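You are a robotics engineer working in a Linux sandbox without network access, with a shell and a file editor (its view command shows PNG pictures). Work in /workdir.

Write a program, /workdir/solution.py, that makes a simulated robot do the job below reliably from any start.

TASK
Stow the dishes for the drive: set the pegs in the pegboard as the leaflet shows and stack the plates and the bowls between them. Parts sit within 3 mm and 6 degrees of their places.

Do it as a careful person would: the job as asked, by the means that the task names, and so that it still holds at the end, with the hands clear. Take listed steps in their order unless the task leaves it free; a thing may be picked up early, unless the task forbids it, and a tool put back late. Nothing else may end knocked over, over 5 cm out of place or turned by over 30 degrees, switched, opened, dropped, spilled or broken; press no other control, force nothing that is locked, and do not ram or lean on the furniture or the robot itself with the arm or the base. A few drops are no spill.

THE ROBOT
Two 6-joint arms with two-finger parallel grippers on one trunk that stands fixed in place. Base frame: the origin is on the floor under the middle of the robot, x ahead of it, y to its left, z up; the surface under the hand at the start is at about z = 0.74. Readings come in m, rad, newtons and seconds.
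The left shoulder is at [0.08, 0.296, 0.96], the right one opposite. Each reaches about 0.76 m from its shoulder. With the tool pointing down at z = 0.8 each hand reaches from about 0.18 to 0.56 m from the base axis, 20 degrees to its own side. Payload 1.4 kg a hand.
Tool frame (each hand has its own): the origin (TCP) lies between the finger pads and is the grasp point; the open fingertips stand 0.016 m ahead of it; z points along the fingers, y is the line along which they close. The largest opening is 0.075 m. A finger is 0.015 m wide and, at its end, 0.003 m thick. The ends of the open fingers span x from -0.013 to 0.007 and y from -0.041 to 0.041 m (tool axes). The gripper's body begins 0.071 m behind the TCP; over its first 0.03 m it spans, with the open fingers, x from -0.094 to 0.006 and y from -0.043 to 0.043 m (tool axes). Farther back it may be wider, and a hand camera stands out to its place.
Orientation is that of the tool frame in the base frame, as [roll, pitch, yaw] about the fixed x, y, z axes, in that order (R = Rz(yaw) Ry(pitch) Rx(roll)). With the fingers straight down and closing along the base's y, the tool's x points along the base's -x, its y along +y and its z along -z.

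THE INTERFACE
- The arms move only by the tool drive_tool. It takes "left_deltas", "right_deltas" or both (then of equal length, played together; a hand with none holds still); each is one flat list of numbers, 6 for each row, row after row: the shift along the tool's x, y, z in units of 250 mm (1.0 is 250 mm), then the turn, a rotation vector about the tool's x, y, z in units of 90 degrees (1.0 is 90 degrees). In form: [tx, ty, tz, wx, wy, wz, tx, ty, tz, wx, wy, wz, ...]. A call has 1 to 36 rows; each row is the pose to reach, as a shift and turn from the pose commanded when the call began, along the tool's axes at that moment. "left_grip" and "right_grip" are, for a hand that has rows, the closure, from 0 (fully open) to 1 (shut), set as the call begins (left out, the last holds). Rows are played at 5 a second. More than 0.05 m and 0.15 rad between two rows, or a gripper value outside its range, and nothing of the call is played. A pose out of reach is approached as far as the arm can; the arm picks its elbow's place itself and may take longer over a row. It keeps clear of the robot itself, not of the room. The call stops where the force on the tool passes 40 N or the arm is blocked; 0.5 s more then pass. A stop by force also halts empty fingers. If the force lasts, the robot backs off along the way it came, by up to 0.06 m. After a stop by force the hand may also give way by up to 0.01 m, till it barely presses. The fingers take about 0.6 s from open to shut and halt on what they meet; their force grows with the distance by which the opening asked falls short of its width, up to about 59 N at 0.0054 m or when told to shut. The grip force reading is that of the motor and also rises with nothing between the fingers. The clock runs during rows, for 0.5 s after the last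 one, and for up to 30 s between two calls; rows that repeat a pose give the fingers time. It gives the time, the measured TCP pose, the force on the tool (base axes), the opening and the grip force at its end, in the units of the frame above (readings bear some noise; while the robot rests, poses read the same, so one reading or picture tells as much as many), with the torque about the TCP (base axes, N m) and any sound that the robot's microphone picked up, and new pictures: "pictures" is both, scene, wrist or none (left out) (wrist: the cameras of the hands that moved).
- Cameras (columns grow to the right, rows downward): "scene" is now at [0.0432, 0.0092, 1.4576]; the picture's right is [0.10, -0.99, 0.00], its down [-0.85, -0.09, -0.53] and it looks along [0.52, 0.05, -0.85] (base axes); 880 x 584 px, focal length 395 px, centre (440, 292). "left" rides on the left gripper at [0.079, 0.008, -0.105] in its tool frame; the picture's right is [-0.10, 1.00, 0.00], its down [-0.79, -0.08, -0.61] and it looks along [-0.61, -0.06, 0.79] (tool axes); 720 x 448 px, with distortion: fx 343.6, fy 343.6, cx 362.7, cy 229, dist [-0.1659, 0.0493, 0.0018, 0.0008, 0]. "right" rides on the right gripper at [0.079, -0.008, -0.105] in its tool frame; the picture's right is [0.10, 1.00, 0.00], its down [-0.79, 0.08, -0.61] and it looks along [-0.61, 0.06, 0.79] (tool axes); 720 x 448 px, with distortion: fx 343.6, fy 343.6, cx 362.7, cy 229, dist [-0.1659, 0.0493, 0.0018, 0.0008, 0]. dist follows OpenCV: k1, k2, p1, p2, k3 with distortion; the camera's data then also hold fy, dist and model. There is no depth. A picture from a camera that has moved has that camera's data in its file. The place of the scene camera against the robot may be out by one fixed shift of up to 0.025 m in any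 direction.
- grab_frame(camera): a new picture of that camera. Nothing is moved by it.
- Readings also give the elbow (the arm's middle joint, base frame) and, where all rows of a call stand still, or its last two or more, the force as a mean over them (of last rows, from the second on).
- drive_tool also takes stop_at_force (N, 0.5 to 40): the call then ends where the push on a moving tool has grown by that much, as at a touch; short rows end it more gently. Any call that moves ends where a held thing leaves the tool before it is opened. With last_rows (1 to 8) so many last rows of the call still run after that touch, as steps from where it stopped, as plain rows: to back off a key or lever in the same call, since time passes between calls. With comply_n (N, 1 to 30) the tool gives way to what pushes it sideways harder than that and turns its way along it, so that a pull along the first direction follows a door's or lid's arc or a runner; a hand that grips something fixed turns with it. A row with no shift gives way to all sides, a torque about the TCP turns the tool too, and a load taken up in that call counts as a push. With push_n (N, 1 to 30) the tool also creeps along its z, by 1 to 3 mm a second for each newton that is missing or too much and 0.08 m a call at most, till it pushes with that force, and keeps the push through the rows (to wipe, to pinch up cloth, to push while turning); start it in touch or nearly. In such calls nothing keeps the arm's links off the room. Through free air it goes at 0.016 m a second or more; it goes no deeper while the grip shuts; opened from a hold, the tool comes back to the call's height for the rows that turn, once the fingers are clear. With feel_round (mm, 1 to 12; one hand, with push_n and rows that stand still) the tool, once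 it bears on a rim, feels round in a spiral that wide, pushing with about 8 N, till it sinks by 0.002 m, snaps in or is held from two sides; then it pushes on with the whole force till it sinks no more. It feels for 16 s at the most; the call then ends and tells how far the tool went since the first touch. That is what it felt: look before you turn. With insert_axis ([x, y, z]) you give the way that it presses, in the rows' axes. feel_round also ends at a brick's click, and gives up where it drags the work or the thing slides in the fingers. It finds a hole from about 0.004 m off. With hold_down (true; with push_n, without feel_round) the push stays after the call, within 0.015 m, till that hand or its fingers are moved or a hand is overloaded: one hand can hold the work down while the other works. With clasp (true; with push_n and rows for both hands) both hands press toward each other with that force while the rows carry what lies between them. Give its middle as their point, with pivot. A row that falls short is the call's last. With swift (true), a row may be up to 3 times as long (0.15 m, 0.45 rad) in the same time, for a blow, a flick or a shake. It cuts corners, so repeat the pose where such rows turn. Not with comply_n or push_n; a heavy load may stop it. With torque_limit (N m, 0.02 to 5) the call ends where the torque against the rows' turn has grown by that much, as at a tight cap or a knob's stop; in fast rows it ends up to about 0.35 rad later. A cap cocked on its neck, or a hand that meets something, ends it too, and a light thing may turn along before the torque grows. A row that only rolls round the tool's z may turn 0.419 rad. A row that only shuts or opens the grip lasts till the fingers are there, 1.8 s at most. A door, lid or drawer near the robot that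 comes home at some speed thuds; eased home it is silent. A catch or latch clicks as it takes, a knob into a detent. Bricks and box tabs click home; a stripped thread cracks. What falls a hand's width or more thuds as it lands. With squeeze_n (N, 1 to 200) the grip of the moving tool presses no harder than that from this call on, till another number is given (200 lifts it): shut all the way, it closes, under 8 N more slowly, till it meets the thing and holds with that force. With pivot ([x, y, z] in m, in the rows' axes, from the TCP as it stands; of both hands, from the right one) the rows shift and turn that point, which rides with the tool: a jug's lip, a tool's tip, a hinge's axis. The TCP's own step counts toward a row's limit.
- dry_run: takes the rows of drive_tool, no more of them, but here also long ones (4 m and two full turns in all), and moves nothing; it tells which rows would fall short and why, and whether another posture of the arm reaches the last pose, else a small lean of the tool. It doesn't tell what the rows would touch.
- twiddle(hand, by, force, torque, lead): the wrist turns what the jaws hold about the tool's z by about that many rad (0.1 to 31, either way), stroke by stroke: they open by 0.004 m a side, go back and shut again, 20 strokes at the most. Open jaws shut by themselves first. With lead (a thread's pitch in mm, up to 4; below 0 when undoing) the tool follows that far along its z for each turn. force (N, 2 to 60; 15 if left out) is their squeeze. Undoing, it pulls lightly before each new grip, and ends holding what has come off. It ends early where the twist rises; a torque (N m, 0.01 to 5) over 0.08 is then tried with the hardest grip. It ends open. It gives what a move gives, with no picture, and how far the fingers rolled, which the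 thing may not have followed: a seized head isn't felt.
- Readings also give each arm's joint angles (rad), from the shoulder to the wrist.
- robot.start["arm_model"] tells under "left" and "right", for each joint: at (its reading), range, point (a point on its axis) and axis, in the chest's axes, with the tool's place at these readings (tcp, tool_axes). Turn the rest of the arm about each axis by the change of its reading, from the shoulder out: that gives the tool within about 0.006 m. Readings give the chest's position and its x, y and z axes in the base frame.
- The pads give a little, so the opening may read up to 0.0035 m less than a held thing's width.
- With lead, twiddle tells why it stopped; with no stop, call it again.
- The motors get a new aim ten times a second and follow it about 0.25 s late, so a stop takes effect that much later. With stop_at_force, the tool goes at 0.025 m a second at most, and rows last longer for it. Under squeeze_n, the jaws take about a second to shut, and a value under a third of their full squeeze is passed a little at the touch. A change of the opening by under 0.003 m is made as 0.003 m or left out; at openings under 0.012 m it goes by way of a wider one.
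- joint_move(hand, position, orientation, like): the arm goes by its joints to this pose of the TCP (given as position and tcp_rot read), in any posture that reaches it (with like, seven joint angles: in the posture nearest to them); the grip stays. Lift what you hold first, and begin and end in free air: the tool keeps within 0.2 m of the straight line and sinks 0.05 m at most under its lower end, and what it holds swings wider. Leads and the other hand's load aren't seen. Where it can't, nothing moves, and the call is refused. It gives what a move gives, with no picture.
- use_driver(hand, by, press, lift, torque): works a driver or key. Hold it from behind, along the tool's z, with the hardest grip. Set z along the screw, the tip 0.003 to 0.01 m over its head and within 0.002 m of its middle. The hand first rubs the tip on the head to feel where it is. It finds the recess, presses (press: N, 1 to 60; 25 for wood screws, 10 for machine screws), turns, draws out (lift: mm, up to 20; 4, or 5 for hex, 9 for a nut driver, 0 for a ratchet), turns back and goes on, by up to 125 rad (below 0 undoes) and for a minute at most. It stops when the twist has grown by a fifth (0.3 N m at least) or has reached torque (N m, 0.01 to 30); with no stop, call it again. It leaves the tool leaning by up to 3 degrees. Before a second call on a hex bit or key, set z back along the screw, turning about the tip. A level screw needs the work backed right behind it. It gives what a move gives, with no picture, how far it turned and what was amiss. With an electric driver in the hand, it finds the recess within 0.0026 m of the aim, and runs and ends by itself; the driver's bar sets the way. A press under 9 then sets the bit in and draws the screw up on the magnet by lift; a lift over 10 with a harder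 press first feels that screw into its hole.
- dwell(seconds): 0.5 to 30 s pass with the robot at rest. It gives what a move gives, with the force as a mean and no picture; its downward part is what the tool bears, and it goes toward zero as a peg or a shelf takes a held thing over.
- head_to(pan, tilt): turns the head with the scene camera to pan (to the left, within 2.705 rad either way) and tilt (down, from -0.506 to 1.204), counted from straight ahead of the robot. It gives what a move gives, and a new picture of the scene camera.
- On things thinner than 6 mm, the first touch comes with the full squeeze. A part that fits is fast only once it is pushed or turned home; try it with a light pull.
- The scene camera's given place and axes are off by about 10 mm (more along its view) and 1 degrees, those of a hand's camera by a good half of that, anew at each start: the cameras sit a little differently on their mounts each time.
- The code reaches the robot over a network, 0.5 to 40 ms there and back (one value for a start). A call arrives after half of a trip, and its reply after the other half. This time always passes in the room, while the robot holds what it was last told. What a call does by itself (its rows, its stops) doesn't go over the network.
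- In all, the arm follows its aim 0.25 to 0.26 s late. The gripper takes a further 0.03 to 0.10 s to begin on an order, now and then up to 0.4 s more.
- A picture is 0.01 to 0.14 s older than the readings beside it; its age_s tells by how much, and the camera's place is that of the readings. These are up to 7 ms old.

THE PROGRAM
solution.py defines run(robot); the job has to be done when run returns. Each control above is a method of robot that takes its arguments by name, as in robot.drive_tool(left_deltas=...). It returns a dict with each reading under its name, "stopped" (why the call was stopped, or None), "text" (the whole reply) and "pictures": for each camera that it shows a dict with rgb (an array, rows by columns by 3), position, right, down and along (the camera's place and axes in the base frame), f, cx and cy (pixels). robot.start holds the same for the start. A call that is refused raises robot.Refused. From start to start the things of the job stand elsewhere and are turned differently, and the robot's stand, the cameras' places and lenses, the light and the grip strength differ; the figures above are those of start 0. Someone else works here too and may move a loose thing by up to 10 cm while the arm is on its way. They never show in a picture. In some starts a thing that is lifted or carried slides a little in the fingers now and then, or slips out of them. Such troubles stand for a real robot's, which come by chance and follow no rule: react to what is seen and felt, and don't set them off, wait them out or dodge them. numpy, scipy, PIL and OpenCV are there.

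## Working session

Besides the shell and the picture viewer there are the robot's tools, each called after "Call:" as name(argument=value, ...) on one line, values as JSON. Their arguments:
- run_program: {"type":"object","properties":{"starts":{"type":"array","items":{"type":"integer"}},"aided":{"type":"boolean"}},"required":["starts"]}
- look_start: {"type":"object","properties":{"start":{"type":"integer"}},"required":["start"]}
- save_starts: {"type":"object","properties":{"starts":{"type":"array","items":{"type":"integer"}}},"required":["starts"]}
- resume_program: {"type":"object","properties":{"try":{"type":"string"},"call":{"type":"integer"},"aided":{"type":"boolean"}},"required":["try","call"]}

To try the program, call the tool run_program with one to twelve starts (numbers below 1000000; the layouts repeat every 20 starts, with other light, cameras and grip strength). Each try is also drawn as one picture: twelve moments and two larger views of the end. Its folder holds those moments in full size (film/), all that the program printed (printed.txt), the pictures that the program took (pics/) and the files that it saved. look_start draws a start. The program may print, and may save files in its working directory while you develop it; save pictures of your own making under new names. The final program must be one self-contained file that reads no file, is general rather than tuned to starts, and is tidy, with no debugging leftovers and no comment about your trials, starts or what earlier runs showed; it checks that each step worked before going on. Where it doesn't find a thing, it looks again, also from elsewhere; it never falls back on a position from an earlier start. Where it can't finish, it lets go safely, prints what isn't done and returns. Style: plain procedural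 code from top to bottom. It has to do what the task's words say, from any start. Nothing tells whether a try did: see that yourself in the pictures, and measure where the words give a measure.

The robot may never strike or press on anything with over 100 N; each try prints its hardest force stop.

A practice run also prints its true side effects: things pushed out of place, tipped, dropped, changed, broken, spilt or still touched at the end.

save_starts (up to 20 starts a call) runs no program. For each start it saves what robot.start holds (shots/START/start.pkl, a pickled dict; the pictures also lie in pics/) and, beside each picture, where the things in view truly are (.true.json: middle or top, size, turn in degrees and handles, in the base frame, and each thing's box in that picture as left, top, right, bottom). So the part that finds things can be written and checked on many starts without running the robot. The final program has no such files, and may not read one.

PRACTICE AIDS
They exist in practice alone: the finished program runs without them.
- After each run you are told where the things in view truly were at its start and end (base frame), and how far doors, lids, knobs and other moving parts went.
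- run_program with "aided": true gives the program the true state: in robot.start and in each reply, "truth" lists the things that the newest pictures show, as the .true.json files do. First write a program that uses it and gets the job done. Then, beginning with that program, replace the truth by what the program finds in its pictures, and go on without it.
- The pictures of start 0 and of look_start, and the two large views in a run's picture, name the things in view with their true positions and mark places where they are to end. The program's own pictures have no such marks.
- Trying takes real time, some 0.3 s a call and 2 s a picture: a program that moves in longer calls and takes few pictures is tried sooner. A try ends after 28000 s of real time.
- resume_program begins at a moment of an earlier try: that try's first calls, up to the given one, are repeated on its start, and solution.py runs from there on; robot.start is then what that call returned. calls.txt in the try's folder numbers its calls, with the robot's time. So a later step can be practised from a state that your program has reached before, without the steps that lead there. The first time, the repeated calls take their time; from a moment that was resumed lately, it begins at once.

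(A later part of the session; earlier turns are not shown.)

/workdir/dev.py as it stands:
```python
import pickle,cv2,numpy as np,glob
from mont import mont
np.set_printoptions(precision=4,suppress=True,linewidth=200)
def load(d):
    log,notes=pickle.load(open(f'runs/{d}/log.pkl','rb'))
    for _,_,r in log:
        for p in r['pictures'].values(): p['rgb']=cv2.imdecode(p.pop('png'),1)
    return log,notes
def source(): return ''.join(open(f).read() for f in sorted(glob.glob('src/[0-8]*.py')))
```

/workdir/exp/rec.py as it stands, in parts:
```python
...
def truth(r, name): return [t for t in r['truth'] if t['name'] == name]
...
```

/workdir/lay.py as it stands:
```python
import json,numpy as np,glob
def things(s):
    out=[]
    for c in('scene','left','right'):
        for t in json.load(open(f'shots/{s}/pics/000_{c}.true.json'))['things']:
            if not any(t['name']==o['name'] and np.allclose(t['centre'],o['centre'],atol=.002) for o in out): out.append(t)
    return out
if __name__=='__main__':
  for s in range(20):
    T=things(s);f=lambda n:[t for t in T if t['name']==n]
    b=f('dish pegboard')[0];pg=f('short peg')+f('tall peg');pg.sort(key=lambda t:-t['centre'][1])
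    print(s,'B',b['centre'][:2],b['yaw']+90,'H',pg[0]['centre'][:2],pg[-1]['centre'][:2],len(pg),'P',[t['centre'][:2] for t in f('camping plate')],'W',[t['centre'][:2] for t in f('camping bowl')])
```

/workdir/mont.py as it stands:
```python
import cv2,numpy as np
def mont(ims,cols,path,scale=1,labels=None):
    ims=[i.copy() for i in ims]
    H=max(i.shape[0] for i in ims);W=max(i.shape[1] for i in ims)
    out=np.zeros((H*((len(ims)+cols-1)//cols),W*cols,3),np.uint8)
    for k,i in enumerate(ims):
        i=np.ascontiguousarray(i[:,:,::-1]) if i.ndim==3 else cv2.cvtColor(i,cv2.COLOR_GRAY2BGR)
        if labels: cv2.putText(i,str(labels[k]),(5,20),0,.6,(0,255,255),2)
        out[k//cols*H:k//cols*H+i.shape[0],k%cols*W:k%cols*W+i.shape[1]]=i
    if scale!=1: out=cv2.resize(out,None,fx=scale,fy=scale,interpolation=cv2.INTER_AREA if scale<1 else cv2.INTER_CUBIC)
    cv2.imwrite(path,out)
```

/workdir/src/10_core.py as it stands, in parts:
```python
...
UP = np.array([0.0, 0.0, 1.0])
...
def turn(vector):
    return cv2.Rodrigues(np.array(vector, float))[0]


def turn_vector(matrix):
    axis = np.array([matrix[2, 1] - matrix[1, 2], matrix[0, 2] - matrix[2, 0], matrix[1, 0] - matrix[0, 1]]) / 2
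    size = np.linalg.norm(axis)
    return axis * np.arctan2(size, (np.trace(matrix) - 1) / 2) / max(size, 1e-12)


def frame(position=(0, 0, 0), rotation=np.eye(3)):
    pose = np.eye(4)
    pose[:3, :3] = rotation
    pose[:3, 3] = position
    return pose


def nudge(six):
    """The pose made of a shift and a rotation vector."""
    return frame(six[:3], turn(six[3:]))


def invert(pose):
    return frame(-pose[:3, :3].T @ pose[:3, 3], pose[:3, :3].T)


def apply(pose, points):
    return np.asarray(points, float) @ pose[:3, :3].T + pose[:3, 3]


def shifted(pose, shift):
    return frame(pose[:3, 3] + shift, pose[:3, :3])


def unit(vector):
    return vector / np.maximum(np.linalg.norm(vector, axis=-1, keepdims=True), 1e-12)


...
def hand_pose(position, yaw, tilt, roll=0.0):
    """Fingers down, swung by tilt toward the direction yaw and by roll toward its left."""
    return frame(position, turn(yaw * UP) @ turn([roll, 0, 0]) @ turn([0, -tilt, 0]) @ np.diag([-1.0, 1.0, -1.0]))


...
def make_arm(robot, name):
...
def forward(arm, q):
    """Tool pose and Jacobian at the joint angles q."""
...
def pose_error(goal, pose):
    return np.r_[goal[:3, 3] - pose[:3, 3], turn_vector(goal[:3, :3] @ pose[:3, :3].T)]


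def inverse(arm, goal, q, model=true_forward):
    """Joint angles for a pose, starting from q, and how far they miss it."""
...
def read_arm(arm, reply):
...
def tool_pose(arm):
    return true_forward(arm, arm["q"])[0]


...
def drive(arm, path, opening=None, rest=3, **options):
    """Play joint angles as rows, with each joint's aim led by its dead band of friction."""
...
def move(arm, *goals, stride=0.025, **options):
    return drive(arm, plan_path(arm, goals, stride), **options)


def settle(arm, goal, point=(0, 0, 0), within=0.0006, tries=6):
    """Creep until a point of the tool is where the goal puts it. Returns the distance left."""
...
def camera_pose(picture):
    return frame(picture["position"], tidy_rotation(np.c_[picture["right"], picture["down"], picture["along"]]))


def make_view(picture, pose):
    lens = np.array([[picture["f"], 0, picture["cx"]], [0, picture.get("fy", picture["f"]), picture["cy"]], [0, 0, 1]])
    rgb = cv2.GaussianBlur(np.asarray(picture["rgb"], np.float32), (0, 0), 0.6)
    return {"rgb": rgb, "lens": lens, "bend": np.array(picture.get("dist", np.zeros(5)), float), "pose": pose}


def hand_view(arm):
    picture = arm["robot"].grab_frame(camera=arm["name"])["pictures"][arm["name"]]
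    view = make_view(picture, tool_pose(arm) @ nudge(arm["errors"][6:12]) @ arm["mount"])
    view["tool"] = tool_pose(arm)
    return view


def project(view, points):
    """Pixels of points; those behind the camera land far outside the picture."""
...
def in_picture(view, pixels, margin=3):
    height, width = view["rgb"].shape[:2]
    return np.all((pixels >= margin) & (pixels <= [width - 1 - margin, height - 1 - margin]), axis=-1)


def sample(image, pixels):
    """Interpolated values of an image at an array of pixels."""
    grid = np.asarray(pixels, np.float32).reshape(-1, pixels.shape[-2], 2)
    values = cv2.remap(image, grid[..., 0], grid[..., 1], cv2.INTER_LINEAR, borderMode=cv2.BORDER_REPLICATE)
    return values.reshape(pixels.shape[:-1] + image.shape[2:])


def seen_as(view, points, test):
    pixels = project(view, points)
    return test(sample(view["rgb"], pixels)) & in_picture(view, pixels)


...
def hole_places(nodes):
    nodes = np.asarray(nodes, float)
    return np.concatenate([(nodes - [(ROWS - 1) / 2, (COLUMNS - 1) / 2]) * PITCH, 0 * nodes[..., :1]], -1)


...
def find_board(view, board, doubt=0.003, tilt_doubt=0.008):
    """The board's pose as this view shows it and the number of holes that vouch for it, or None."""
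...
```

View /workdir/tmp/a.png

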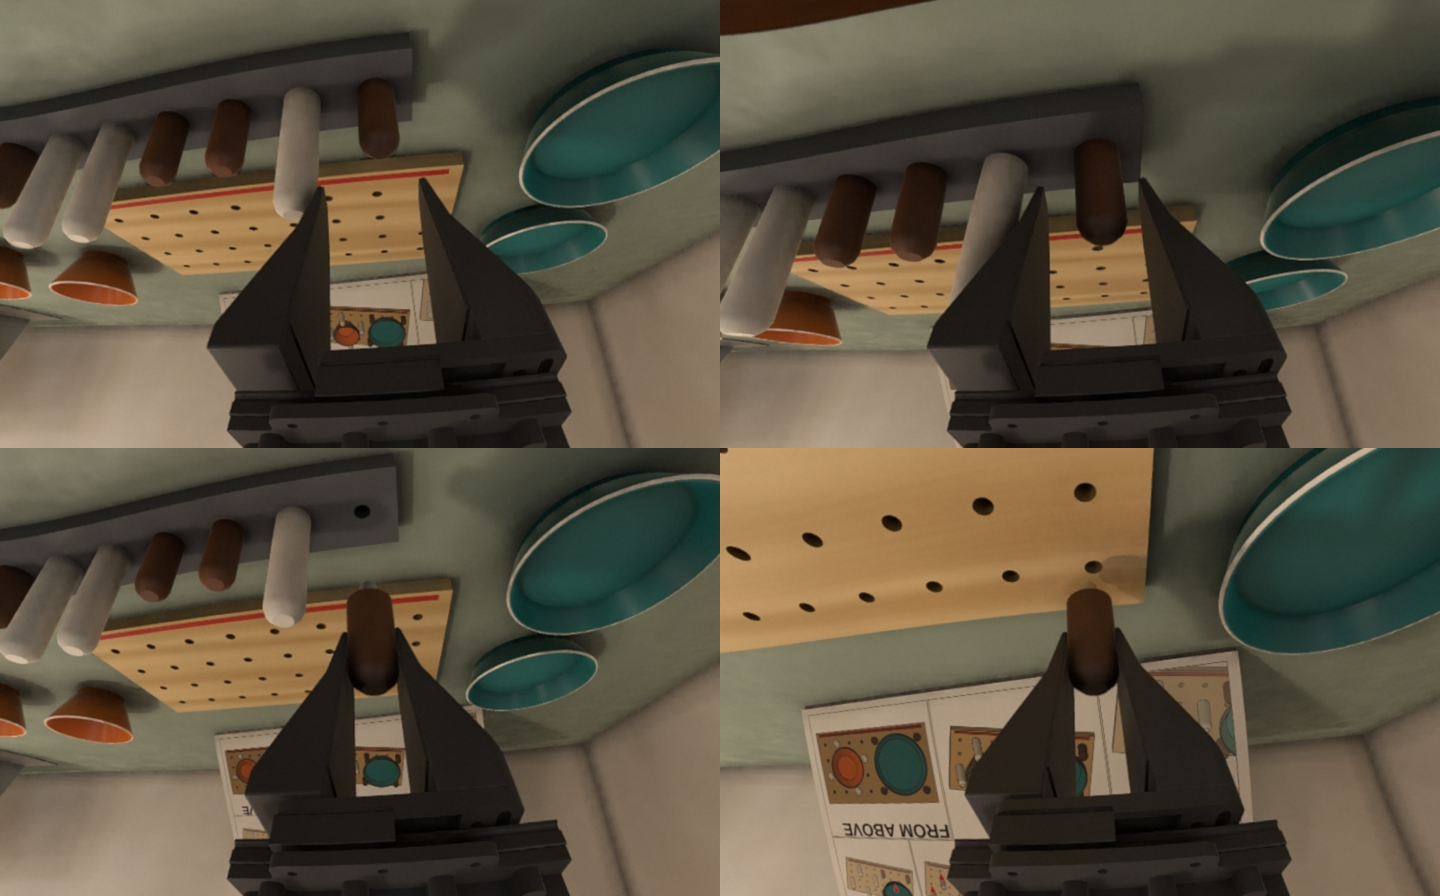

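```bash
cd /workdir && python3 -c "
import cv2
from mont import mont
ims=[cv2.imread(f'runs/008_start0/pics/{n}.png')[:,:,::-1][100:260,300:440] for n in ['032_left','040_left','049_left']]
ims=[cv2.convertScaleAbs(i,alpha=1.5) for i in ims]
mont(ims,3,'tmp/a.png',4)
"
```

```text
(no output)
```

View /workdir/tmp/a.png

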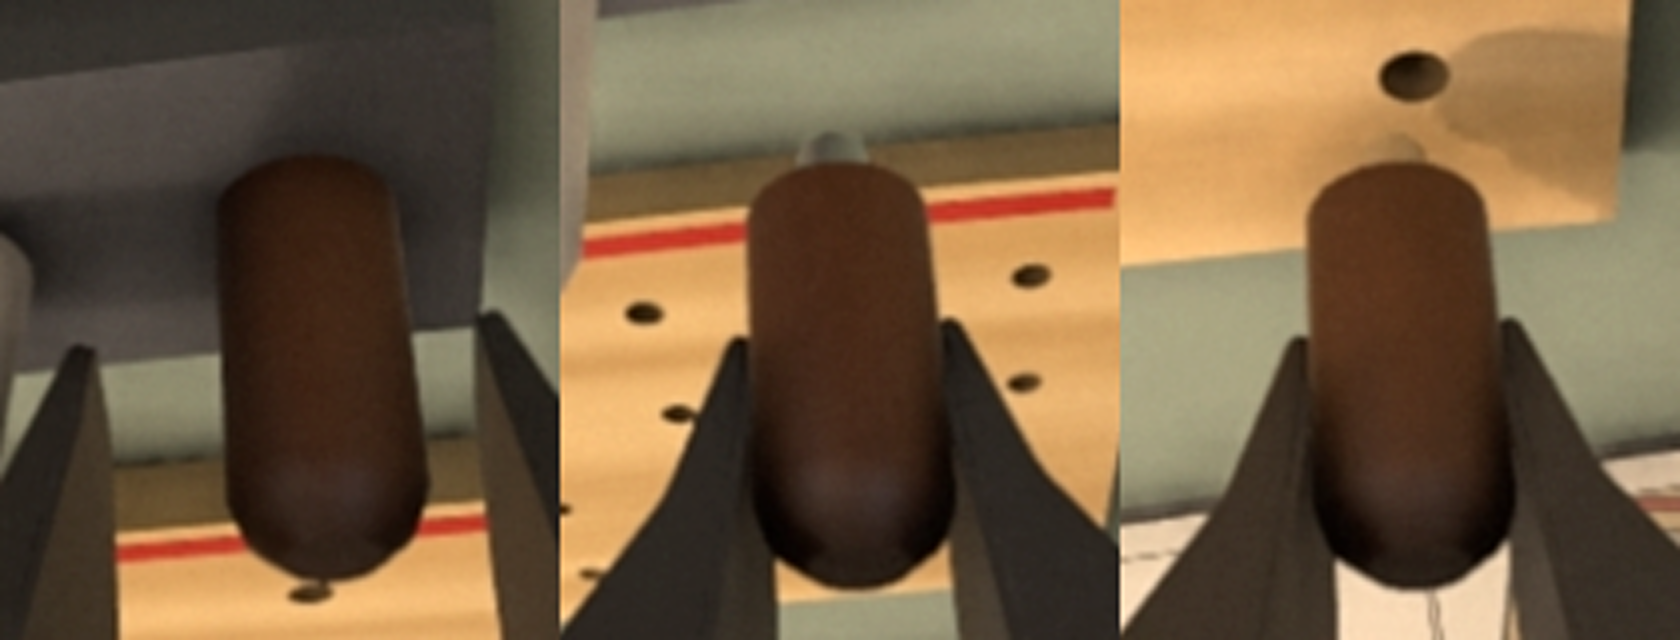

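```bash
cd /workdir && cat > a1.py <<'E'
from dev import *
exec(source())
class R:pass
for d in ['003_start0','004_start0']:
    L=pickle.load(open(f'runs/{d}/log.pkl','rb'))
    rb=R();rb.start=L[0]['r'];arm=make_arm(rb,'left');X=[];Y=[]
    for l in L[1:]:
        r=l['r']
        if 'left_force' not in r: continue
        read_arm(arm,r);qc,e=inverse(arm,l['cmd']['left'],arm['q'],forward)
        if e>1e-3: continue
        J=forward(arm,arm['q'])[1];X.append(qc-arm['q']);Y.append(J.T@np.r_[r['left_force'],r['left_ft_torque']])
    X=np.array(X);Y=np.array(Y);print(len(X))
    for j in range(6):
        c=np.polyfit(X[:,j],Y[:,j],1);print(j,c,np.std(Y[:,j]-np.polyval(c,X[:,j])),X[:,j].min(),X[:,j].max())
log,notes=load('008_start0');print(log[-6][2]['text']);print(log[-6][2].keys())
E
python3 a1.py
```

```text
69
0 [-15.1831  -0.0218] 0.27688162537058064 -0.009177044747802121 0.006983704142046909
1 [16.2643  0.4444] 0.7454206999634633 -0.030021718291121657 0.044868278625191715
2 [-116.4952    0.1938] 0.8575494931461537 -0.03686686372965986 0.028303672615301867
3 [41.2495  0.4823] 0.9630532865759377 -0.03246053655355663 0.07224756346205474
4 [ 2.6769 -0.0555] 0.09531838019321527 -0.016618342018362098 0.019970178567672248
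5 [-7.7609 -0.0161] 0.07426121610235799 -0.036969372659303 0.022330055954933536
28
0 [-11.1061  -0.0567] 0.276344210614892 -0.0036644697750766175 0.007115984166197131
1 [-9.6203  0.4577] 0.7220311340344521 -0.02432195308783003 0.026146756551257422
2 [-68.4857   0.7791] 0.9544356401809984 -0.03029962905085437 0.017380187168950956
3 [-19.5069   0.7879] 0.8178354817419605 -0.051934013244657073 0.021415320182260333
4 [-0.2125  0.0123] 0.10767176520135653 -0.011733450810118118 0.018646809998427605
5 [-7.0456 -0.0549] 0.05472208022538933 -0.017700587804653084 0.015749336534635672
time_s: 57.1
left_position: [0.5867, 0.2708, 0.8088]
left_tcp_rot: [-3.115, 0.489, -3.117]
left_force: [-1.0, -0.6, 3.4]
left_mean force: [-1.19, -0.09, 2.68]
left_ft_torque: [-0.09, -0.08, 0.02]
left_gripper_width: 0.0185
left_gripper_force: 58.8
left_joint angles: [0.052, 0.852, 0.0, 1.333, 0.468, 1.58, 0.068]
left_elbow: [0.278, 0.288, 1.134]
right_position: [0.182, -0.3932, 1.0008]
right_tcp_rot: [-3.138, -0.005, 2.487]
right_force: [-0.6, 1.5, -1.2]
right_mean force: [-0.88, 1.54, -1.13]
right_ft_torque: [0.02, -0.06, -0.06]
right_gripper_width: 0.075
right_gripper_force: 0.1
right_joint angles: [-0.649, -0.278, 0.0, 1.981, 1.442, 1.574, 0.007]
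right_elbow: [0.0179, -0.268, 1.2139]
left joints allow a turn about the tool's z of: [2.094, -1.92]
chest position: [-0.0001, -0.0, 0.96]
chest axes: [[1.0, 0.0, 0.0], [0.0, 1.0, 0.0], [0.0, 0.0, 1.0]]
head pan, tilt: [0.103, 1.016]
dict_keys(['stopped', 'text', 'time_s', 'left_position', 'left_tcp_rot', 'left_force', 'left_mean force', 'left_ft_torque', 'left_gripper_width', 'left_gripper_force', 'left_joint angles', 'left_elbow', 'right_position', 'right_tcp_rot', 'right_force', 'right_mean force', 'right_ft_torque', 'right_gripper_width', 'right_gripper_force', 'right_joint angles', 'right_elbow', "left joints allow a turn about the tool's z of", 'chest position', 'chest axes', 'head pan, tilt', 'truth', 'pictures'])
```

```bash
cd /workdir && cat > a2.py <<'E'
from dev import *
exec(source())
import lay
class R:pass
V=[]
for s in (0,1,11,13):
    L=pickle.load(open(f'runs/005_start{s}/log.pkl','rb'));T=lay.things(s)
    b=[t for t in T if t['name']=='dish pegboard'][0];B=frame([*b['centre'][:2],.754],turn(np.radians(b['yaw']+90)*UP))
    for h in('scene','left','right'):
        ps=[L[3]['r']['pictures']['scene']] if h=='scene' else [l['r']['pictures'][h] for l in L if l['tag']=='cal' and l['hand']==h]
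        vs=[]
        for p in ps:
            v=make_view(p,camera_pose(p));P,n=find_board(v,B,.03,.05)
            if n<12: continue
            v['pose']=B@invert(P)@v['pose'];vs.append(v)
        mids=apply(B,hole_places(np.mgrid[:3,:7].reshape(2,-1).T+.5))
        cs=[]
        for v in vs:
            c=sample(v['rgb'],project(v,mids))[seen_as(v,mids,is_wood)];cs.append(np.median(c,0))
        g=np.array([170,136,89])/np.median(cs,0);print(s,h,len(vs),np.median(cs,0).round(),np.std(cs,0).round())
        for v in vs: v['rgb']=(v['rgb']*g).astype(np.float32);V.append((s,h,v,B))
pickle.dump([(s,h,{**v,'rgb':np.clip(v['rgb'],0,255).astype(np.uint8)},B) for s,h,v,B in V],open('tmp/views.pkl','wb'))
pick=[]
for s in (0,1,11,13):
    T=lay.things(s);pg=np.array([t['centre'] for t in T if 'peg'==t['name'][-3:]])
    for h in('left','right'):
        vs=[v for s_,h_,v,B in V if s_==s and h_==h];v=max(vs,key=lambda v:in_picture(v,project(v,pg)).sum());pick.append(np.clip(v['rgb'],0,255).astype(np.uint8))
mont(pick,2,'tmp/a.png',.9)
E
python3 a2.py
```

```text
0 scene 1 [167. 132.  82.] [0. 0. 0.]
0 left 16 [176. 136.  83.] [9. 8. 8.]
0 right 16 [150. 115.  68.] [10.  9.  5.]
1 scene 1 [150. 114.  70.] [0. 0. 0.]
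1 left 16 [171. 129.  80.] [10.  9.  8.]
1 right 16 [147. 111.  68.] [9. 7. 4.]
11 scene 1 [169. 134.  87.] [0. 0. 0.]
11 left 16 [163. 127.  82.] [8. 8. 8.]
11 right 16 [145. 115.  72.] [8. 7. 4.]
13 scene 1 [148. 112.  69.] [0. 0. 0.]
13 left 16 [170. 129.  85.] [8. 7. 6.]
13 right 16 [153. 113.  71.] [19. 14.  8.]
```

View /workdir/tmp/a.png

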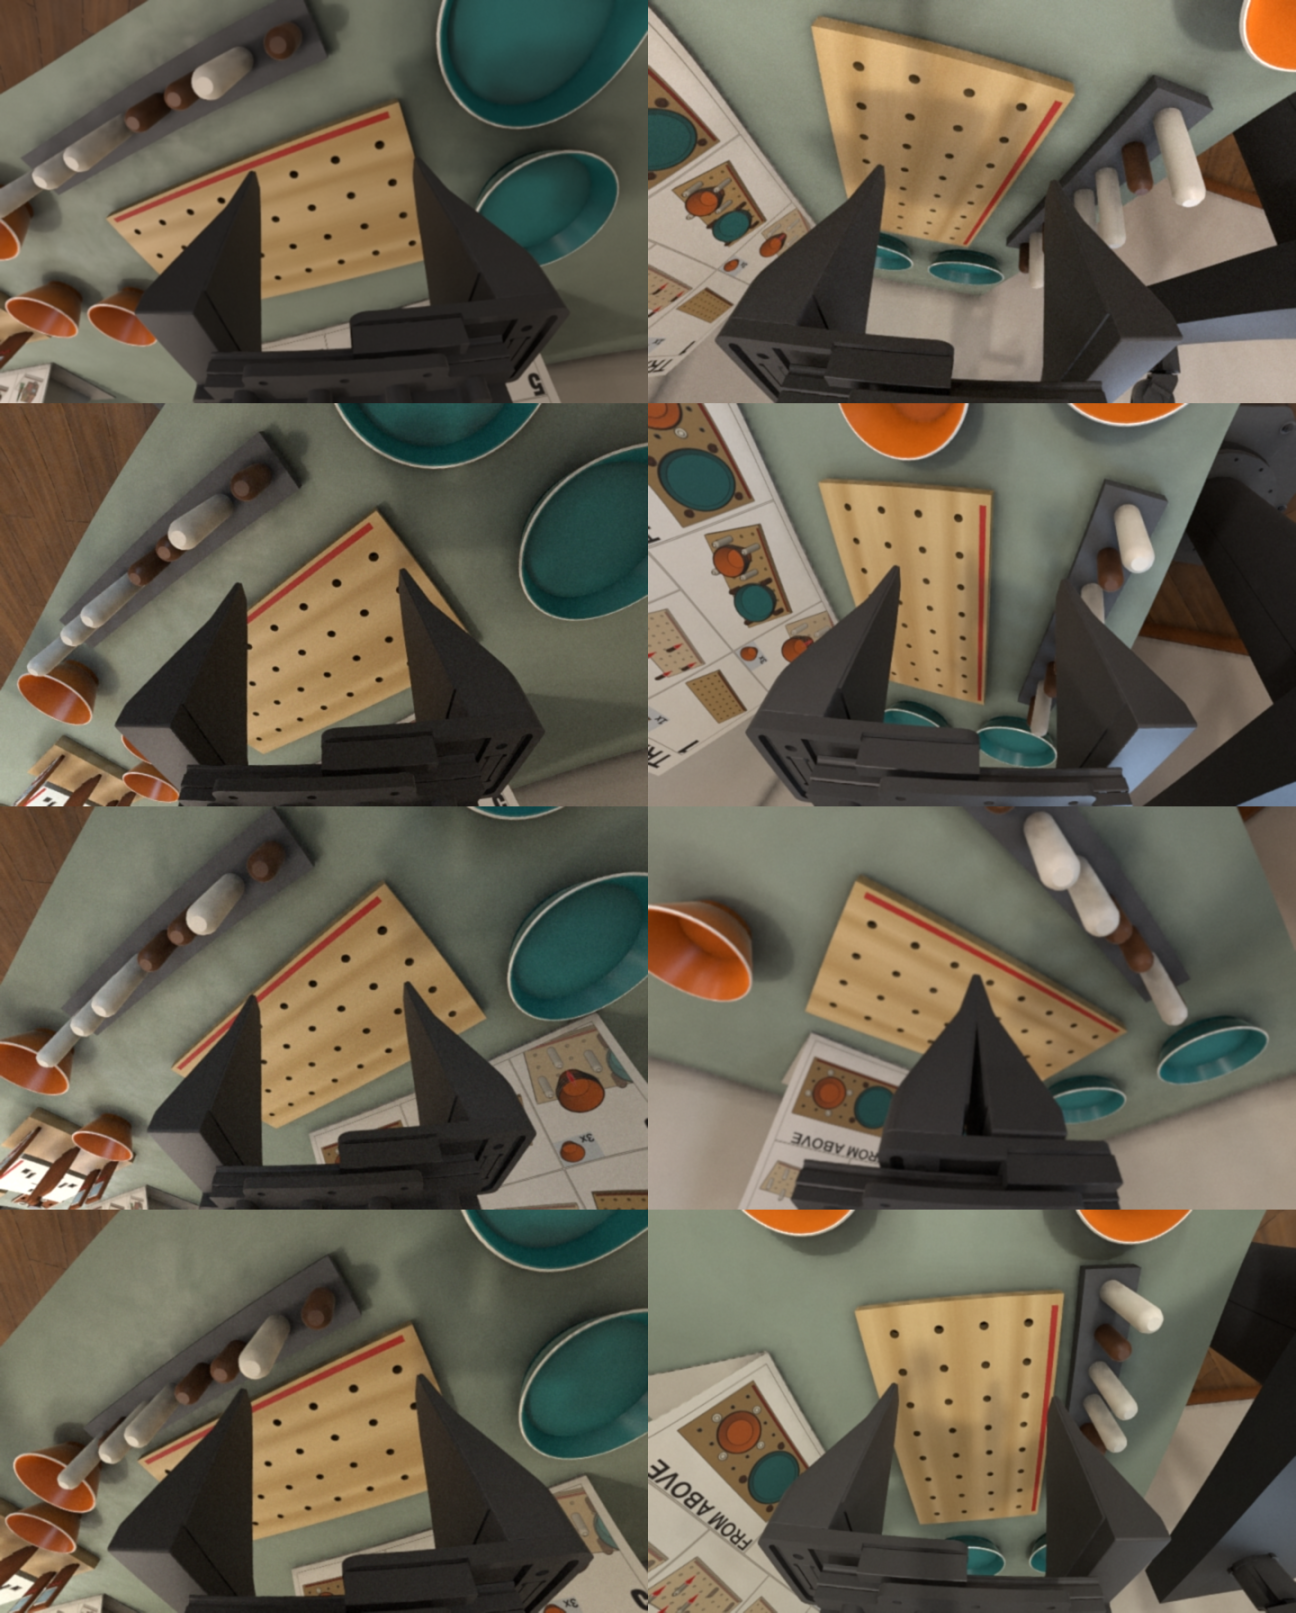

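```bash
cd /workdir && cat > a3.py <<'E'
from dev import *
exec(source())
import lay
V=pickle.load(open('tmp/views.pkl','rb'));C={}
for s,h,v,B in V:
    v['rgb']=v['rgb'].astype(np.float32);T=lay.things(s);eye=v['pose'][:3,3]
    def add(n,pts):
        px=project(v,np.array(pts));ok=in_picture(v,px)&((px[:,1]<165)|(h=='scene'))
        C.setdefault(n,[]).extend(sample(v['rgb'],px)[ok])
    for t in T:
        c=np.array(t['centre']);d=unit((eye-c)*[1,1,0]);n=np.cross(d,UP)
        if t['name'][-3:]=='peg':
            top=t['foot_top_z'][1];add(t['name'],[[*(c+a*n+.005*d)[:2],top-z] for a in(-.005,0,.005) for z in(.007,.015,.025)])
        if t['name']=='camping plate': add('plate',[c+.05*np.array([np.cos(a),np.sin(a),0]) for a in range(7)])
        if t['name']=='camping bowl': add('bowl',[c+.025*np.array([np.cos(a),np.sin(a),0]) for a in range(7)])
    pg=np.array([t['centre'] for t in T if t['name'][-3:]=='peg']);pg[:,2]=.756;add('holder',pg+[-.018,0,0])
    add('table',apply(B,[[.12,y,-.014] for y in np.linspace(-.2,.2,9)]+[[x,y,-.014] for x in(-.05,0,.05) for y in(-.19,.19)]))
    add('wood',apply(B,hole_places(np.mgrid[:3,:7].reshape(2,-1).T+.5)))
im=np.zeros((700,1400,3),np.uint8)+255;cols={'short peg':(120,60,0),'tall peg':(255,0,255),'plate':(0,160,200),'bowl':(255,100,0),'holder':(0,0,0),'table':(0,200,0),'wood':(220,200,0)}
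for n,c in C.items():
    c=np.array(c)+1;a=np.log(c[:,0]/c[:,1]);b=np.log(c[:,1]/c[:,2]);print(n,len(c),'R/G',np.exp(np.percentile(a,[5,25,50,75,95])).round(2),'G/B',np.exp(np.percentile(b,[5,25,50,75,95])).round(2),'R',np.percentile(c[:,0],[5,25,50,75,95]).round())
    for x,y,z in zip(a,b,c[:,0]):
        cv2.circle(im,(int(250+x*400),int(550-y*500)),1,cols[n],-1);cv2.circle(im,(int(950+x*400),int(690-z*2.6)),1,cols[n],-1)
mont([im],1,'tmp/a.png')
E
python3 a3.py
```

```text
short peg 2180 R/G [1.04 1.32 1.51 1.59 1.69] G/B [1.06 1.26 1.48 1.6  1.76] R [ 40.  51.  62.  89. 187.]
tall peg 1895 R/G [1.   1.04 1.07 1.09 1.14] G/B [1.02 1.08 1.1  1.14 1.23] R [110. 126. 154. 179. 215.]
plate 235 R/G [0.4  0.45 0.49 0.55 0.78] G/B [1.02 1.04 1.06 1.08 1.1 ] R [26. 30. 35. 38. 62.]
bowl 300 R/G [1.2  1.83 2.12 2.23 2.45] G/B [1.18 1.96 2.65 3.97 6.15] R [ 93. 119. 139. 157. 192.]
holder 442 R/G [1.   1.02 1.04 1.06 1.14] G/B [0.96 1.   1.02 1.05 1.22] R [ 48.  58.  70.  78. 141.]
table 437 R/G [0.94 0.96 0.97 0.98 1.01] G/B [1.13 1.15 1.17 1.18 1.22] R [ 76.  99. 114. 128. 145.]
wood 1032 R/G [1.2  1.22 1.25 1.26 1.3 ] G/B [1.4  1.46 1.51 1.55 1.62] R [140. 162. 173. 186. 202.]
```

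View /workdir/tmp/a.png

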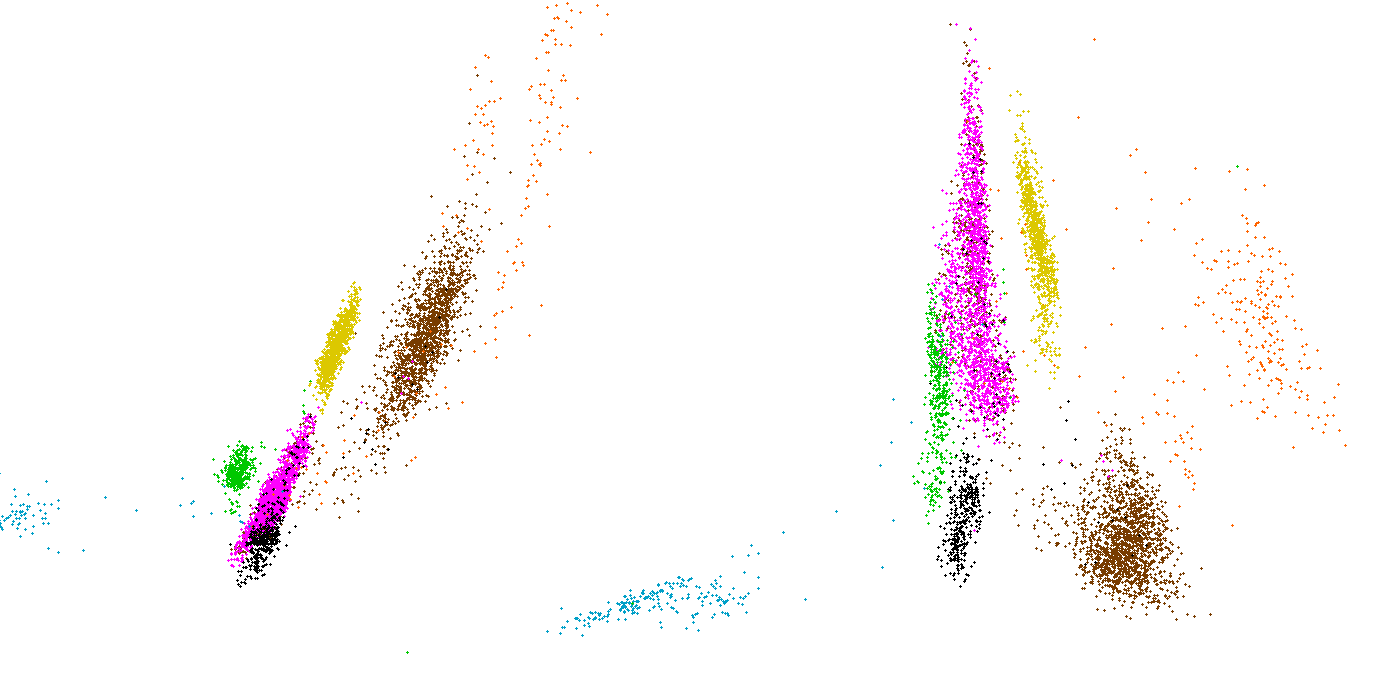

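```bash
cd /workdir && cat > src/20_shapes.py <<'E'


# ---------------------------------------------------------------- round things in pictures

PEG_RADIUS = 0.01
PIN_LENGTH = 0.011
PEG_LENGTH = {"short": 0.042, "tall": 0.072}
CHAMFER = [0.005, 0.005]
OTHER, DARK, WHITE, TABLE, WOOD, BROWN, ORANGE, TEAL = range(8)
COLOUR = {"short": BROWN, "tall": WHITE, "plate": TEAL, "bowl": ORANGE}


def classify(rgb):
    """The colour class of white-balanced pixels."""
    red, green, blue = np.moveaxis(rgb + 1, -1, 0)
    warm, yellow = np.log(red / green), np.log(green / blue)
    lush = yellow - 1.6 * warm
    tests = [(warm < -0.25) & (green > 22), (warm > 0.55) & (red > 85), (warm > 0.22) & (lush < -0.1) & (red < 125),
             (warm > 0.13) & (yellow > 0.28) & (red > 70), (lush > 0.11) & (green > 40), red < 88, warm < 0.2]
    return np.select(tests, [TEAL, ORANGE, BROWN, WOOD, TABLE, DARK, WHITE], OTHER).astype(np.uint8)


def circle(radius, height=0.0, count=36):
    angles = np.arange(count) * 2 * np.pi / count
    return np.c_[radius * np.cos(angles), radius * np.sin(angles), np.full(count, height)]


def peg_body(kind):
    """A peg's frame lies in its shoulder, z toward its top."""
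    length = PEG_LENGTH[kind]
    return np.r_[circle(PEG_RADIUS), circle(PEG_RADIUS, length - CHAMFER[0]), circle(CHAMFER[1], length)]


def across(view, pose, points, reach):
    """Pixels of a closed line on a body, its outward normals, and the picture's colours along them."""
    pixels = project(view, apply(pose, points))
    normals = unit((np.roll(pixels, -1, 0) - np.roll(pixels, 1, 0)) @ [[0, -1], [1, 0]])
    normals *= np.sign(np.sum(normals * (pixels - pixels.mean(0))))
    steps = np.arange(-2 * reach, 2 * reach + 1) / 2
    return pixels, normals, steps, sample(view["rgb"], pixels[:, None] + steps[:, None] * normals[:, None])


def best_steps(score, steps):
    """Where each row of scores peaks, finer than a step, and how high."""
    rows, best = np.arange(len(score)), np.clip(score.argmax(1), 1, len(steps) - 2)
    before, peak, after = (score[rows, best + k] for k in (-1, 0, 1))
    return steps[best] + np.clip(0.25 * (after - before) / np.maximum(2 * peak - before - after, 1e-6), -0.5, 0.5), peak


def trace_peg(view, pose, kind, reach):
    """Points on a peg's outline, the normals there, the edges that the picture shows for them and their weights."""
    body = peg_body(kind)
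    local = apply(invert(view["pose"]) @ pose, body)
    flat = (local[:, :2] / local[:, 2:]).astype(np.float32)
    hull = cv2.convexHull(flat, returnPoints=False)[:, 0]
    hull = np.r_[hull, hull[0]]
    run = np.r_[0, np.cumsum(np.linalg.norm(np.diff(flat[hull], axis=0), axis=1))]
    points = np.transpose([np.interp(np.arange(120) * run[-1] / 120, run, axis) for axis in body[hull].T])
    pixels, normals, steps, colours = across(view, pose, points, reach + 4)
    own = (classify(colours) == COLOUR[kind]).astype(float)
    change = np.linalg.norm(colours[:, 9:-7] - colours[:, 7:-9], axis=2)
    inside, outside = (own[:, :-16] + own[:, 3:-13]) / 2, (own[:, 13:-3] + own[:, 16:]) / 2
    steps = steps[8:-8]
    gate = cv2.blur(inside * (1 - 0.8 * outside), (7, 1)) * np.exp(-0.5 * (steps / reach) ** 2)
    near = np.abs(steps - steps[(change * gate).argmax(1), None]) <= 1
    offsets, strength = best_steps(change * near, steps)
    weights = np.clip(strength / 20, 0, 1) * (gate[np.arange(len(gate)), (change * gate).argmax(1)] > 0.3) * in_picture(view, pixels)
    return points, normals, pixels + offsets[:, None] * normals, weights


def fit_body(view, kind, start, prior, spread, reaches=(8, 4, 2, 2)):
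    """Refine a body's pose from its edges. Returns the pose and the share of its outline that agrees."""
    trace = trace_peg if kind in PEG_LENGTH else trace_rim
    pose = start
    for reach in reaches:
        points, normals, edges, weights = trace(view, pose, kind, reach)

        def misses(pose):
            return np.sum((project(view, apply(pose, points)) - edges) * normals, axis=1)

        for softness in (1.0, 0.5, 0.25):
            miss, off = misses(pose), pose_error(invert(prior) @ pose, np.eye(4))
            slopes = np.transpose([misses(prior @ nudge(off + 1e-5 * step)) - miss for step in np.eye(6)]) / 1e-5 * spread
            trust = weights / (1 + (miss / (softness * reach)) ** 2) ** 2
            step = np.linalg.solve(slopes.T @ (trust[:, None] * slopes) + np.eye(6), -slopes.T @ (trust * miss) - off / spread)
            pose = prior @ nudge(off + step * spread)
    return pose, np.mean((np.abs(misses(pose)) < 1) & (weights > 0.25))
E
cat > a4.py <<'E'
from dev import *
exec(source())
log,notes=load('008_start0')
class R:pass
def getview(i,arm):
    p=log[i][2]['pictures'][arm['name']];T=tool_pose(arm);v=make_view(p,T@nudge(arm['errors'][6:12])@arm['mount']);v['tool']=T;v['rgb']*=np.float32([170/176,1,89/83]);return v
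def draw(v,P,kind,box=None):
    im=cv2.resize(np.clip(v['rgb']*1.4,0,255).astype(np.uint8),None,fx=4,fy=4,interpolation=cv2.INTER_CUBIC)
    pts,n,e,w=(trace_peg if kind in PEG_LENGTH else trace_rim)(v,P,kind,2);px=project(v,apply(P,pts))
    for a,b,c in zip(px,e,w):
        cv2.circle(im,tuple(np.int32(a*4+2)),1,(0,255,0),-1)
        if c>.25: cv2.circle(im,tuple(np.int32(b*4+2)),1,(255,0,0),-1)
    c=np.int32(px.mean(0)*4);return im[max(c[1]-330,0):c[1]+330,max(c[0]-170,0):c[0]+170]
if __name__=='__main__':
  ims=[]
  for i,tag,d in notes[1:]:
    v=getview(i,d['arm'])
    if tag in('above','at'):
        P0=frame([.362,.232,.756]);P,s=fit_body(v,'short',P0,P0,np.array([.005,.005,.001,.005,.005,1e-4]));print(tag,s,pose_error(P,P0))
        Q0=frame([.363,.192,.756]);Q,s=fit_body(v,'tall',Q0,Q0,np.array([.005,.005,.001,.005,.005,1e-4]));print(' tall',s,pose_error(Q,Q0))
        if tag=='above': ims.append(draw(v,Q,'tall'))
    else:
        if tag=='shut': G=invert(v['tool'])@P
        P0=v['tool']@G;P,s=fit_body(v,'short',P0,P0,np.array([.005,.005,.005,.1,.1,1e-4]));print(tag,s,pose_error(P,P0),(invert(v['tool'])@P)[:3,2:].T.ravel(),P[:3,2:].T.ravel())
    ims.append(draw(v,P,'short'))
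  mont(ims,6,'tmp/a.png',.9)
E
python3 a4.py
```

```text
above 0.75 [ 0.0005  0.004  -0.0005  0.0007  0.0006  0.    ]
 tall 0.5416666666666666 [ 0.0002  0.004   0.0004 -0.0007  0.0005 -0.    ]
at 0.85 [ 0.0007  0.0033 -0.0003  0.0007  0.0006  0.    ]
 tall 0.058333333333333334 [-0.0002 -0.0003 -0.     -0.      0.     -0.    ]
shut 0.7666666666666667 [-0.0001 -0.0019  0.0005  0.0086  0.0344  0.    ] [-0.4452 -0.0129 -0.8953  0.0121  0.0001  0.0279] [ 0.035  -0.0092  0.9993  0.3626  0.2334  0.7562]
lifted 0.875 [ 0.0004 -0.0021  0.0003  0.0033  0.0225  0.0002] [-0.4346 -0.0075 -0.9006  0.0117 -0.      0.0283] [ 0.0256 -0.0112  0.9996  0.3587  0.2339  0.826 ]
over 0.85 [ 0.0004 -0.0021  0.0003  0.0031  0.025  -0.    ] [-0.4369 -0.0072 -0.8995  0.0117 -0.0001  0.0283] [ 0.0192 -0.0006  0.9998  0.5888  0.2717  0.7737]
```

View /workdir/tmp/a.png

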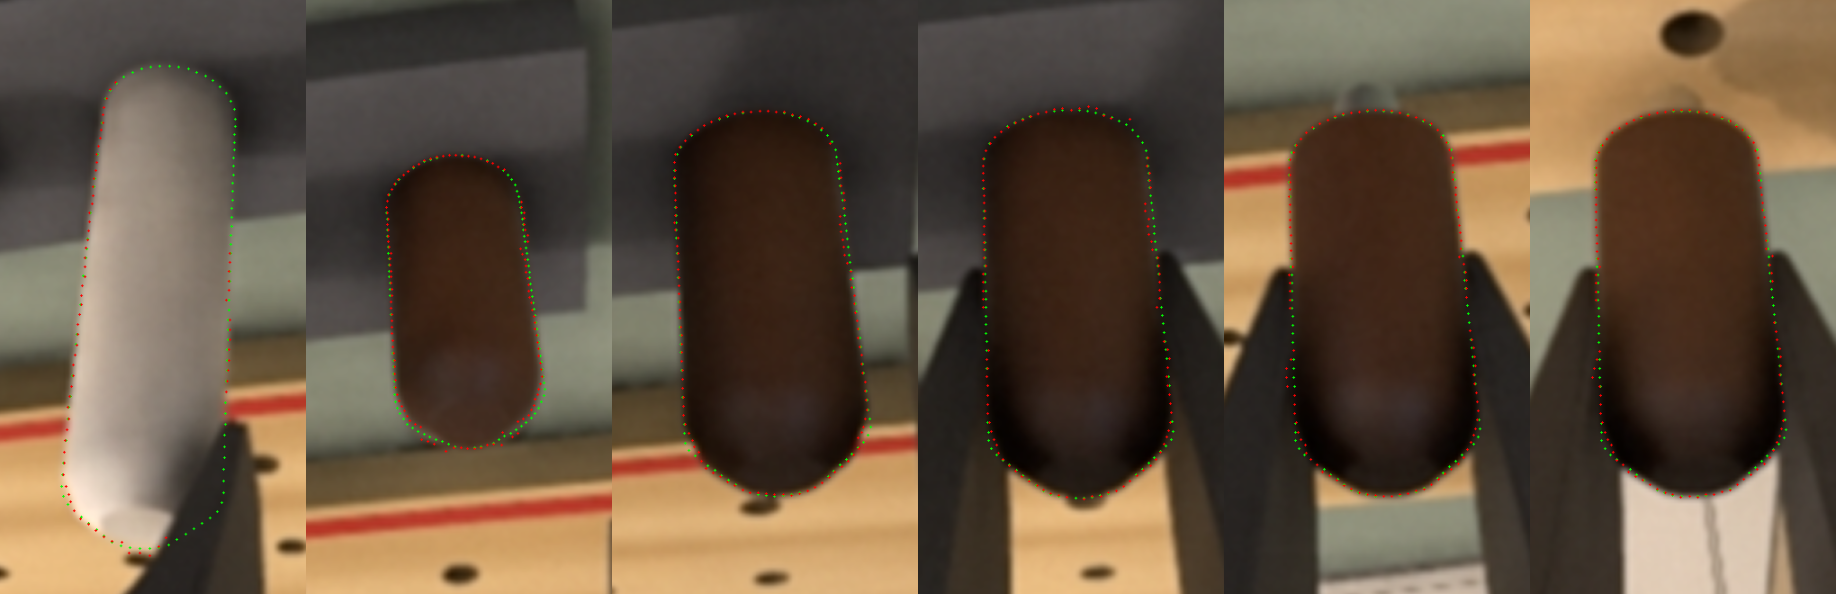

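```bash
cd /workdir && cat > emb.py <<'E'
import sys,base64
from dev import *
log,notes=load(sys.argv[1]);d=[n for n in notes if n[1]==sys.argv[2]][int(sys.argv[3]) if len(sys.argv)>3 else -1]
print('STATE=pickle.loads(__import__("base64").b64decode(%r))'%base64.b64encode(pickle.dumps(d[2])))
print(d[0],sum(1 for l in log[1:d[0]+1] if l[0]!='grab_frame'),file=sys.stderr)
E
cat > exp/e7.py <<'E'

def raw(arm, aims, rest=2, **kw):
    origin = invert(forward(arm, arm['q'] + arm['lag'])[0])
    rows = [origin @ forward(arm, q)[0] for q in aims]; rows += [rows[-1]] * rest
    d = [np.r_[row[:3, 3] / 0.25, turn_vector(row[:3, :3]) / (np.pi / 2)] for row in rows]
    r = arm['robot'].drive_tool(left_deltas=np.ravel(d).tolist(), **kw); read_arm(arm, r); arm['lag'] = aims[-1] - arm['q']
    return r
def look(L, G, board):
    v = hand_view(L); v['rgb'] *= np.float32([170/176, 1, 89/83]); seen, n = find_board(v, board)
    P0 = v['tool'] @ G; P, s = fit_body(v, 'short', P0, P0, np.array([.005, .005, .005, .1, .1, 1e-4]))
    return seen, P, invert(v['tool']) @ P
def main(robot):
    L = STATE['arm']; L['robot'] = robot; read_arm(L, robot.start); seen = STATE['seen']
    G = frame([0.0117, -0.0001, 0.0283], turn([0, -0.452, 0]) @ turn([0, np.pi, 0]) @ turn([0, 0, 0]))
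    G[:3, :3] = turn([0, np.pi + 0.452, 0])
    pin = apply(G, [0, 0, -PIN_LENGTH]); hole = hole_places([3, 7])
    for off, depth in (([-0.015, -0.015], 0.03), ([0.002, 0], 0.022), ([-0.002, 0], 0.022), ([0, 0.002], 0.022), ([0, 0], 0.03)):
        T = tool_pose(L); T[:3, :3] = hand_pose([0, 0, 0], 0, .452)[:3, :3]
        target = apply(seen, hole + [*off, 0.003]); H = shifted(T, target - apply(T, pin))
        move(L, shifted(H, [0, 0, .006]), H, stride=.003); print('left', settle(L, H, pin, within=.0004))
        seen, P, G2 = look(L, G, seen); print('before', off, apply(invert(seen) @ P, [0, 0, -PIN_LENGTH]) - hole, (invert(seen) @ P)[:3, 2], G2[:3, 3], seen[:3, 3])
        H = tool_pose(L); q0 = L['q']
        for d in np.arange(.004, depth + .001, .004 if depth > .025 else .006):
            q = inverse(L, shifted(H, [0, 0, -d]), L['q'])[0]
            aim = q + L['band'] * np.sign(q - q0)
            r = raw(L, [(L['q'] + L['lag'] + aim) / 2, aim], rest=3)
            J = forward(L, L['q'])[1]
            print(round(d, 3), np.round(1000 * (apply(tool_pose(L), pin) - apply(H, pin)), 1), r['left_mean force'], np.round(1000 * L['lag']), np.round(J.T @ np.r_[r['left_mean force'], r['left_ft_torque']], 1), r['stopped'], 'click' in r['text'])
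        seen, P, G2 = look(L, G, seen); print('after', apply(invert(seen) @ P, [0, 0, -PIN_LENGTH]) - hole, (invert(seen) @ P)[:3, 2], G2[:3, 3], seen[:3, 3])
        if off == [0, 0]: break
        raw(L, [L['q'] + L['lag'] / 2, L['q']], rest=1)
        move(L, shifted(tool_pose(L), [0, 0, .02]), stride=.003)
    r = drive(L, [L['q']], rest=2, pictures='wrist'); print(truth(r, 'short peg'), truth(r, 'dish pegboard'))
E
(cat src/10_core.py src/20_shapes.py exp/rec.py; python3 emb.py 008_start0 over; cat exp/e7.py) > solution.py; tail -4 runs/008_start0/calls.txt; python3 -c "
from dev import *
exec(source());print(turn([0,np.pi+.452,0])[:,2])"
```

```text
37 59.7 s drive_tool
38 61.0 s drive_tool
39 61.0 s grab_frame
40 61.9 s drive_tool
[-0.4368  0.     -0.8996]39 29
```

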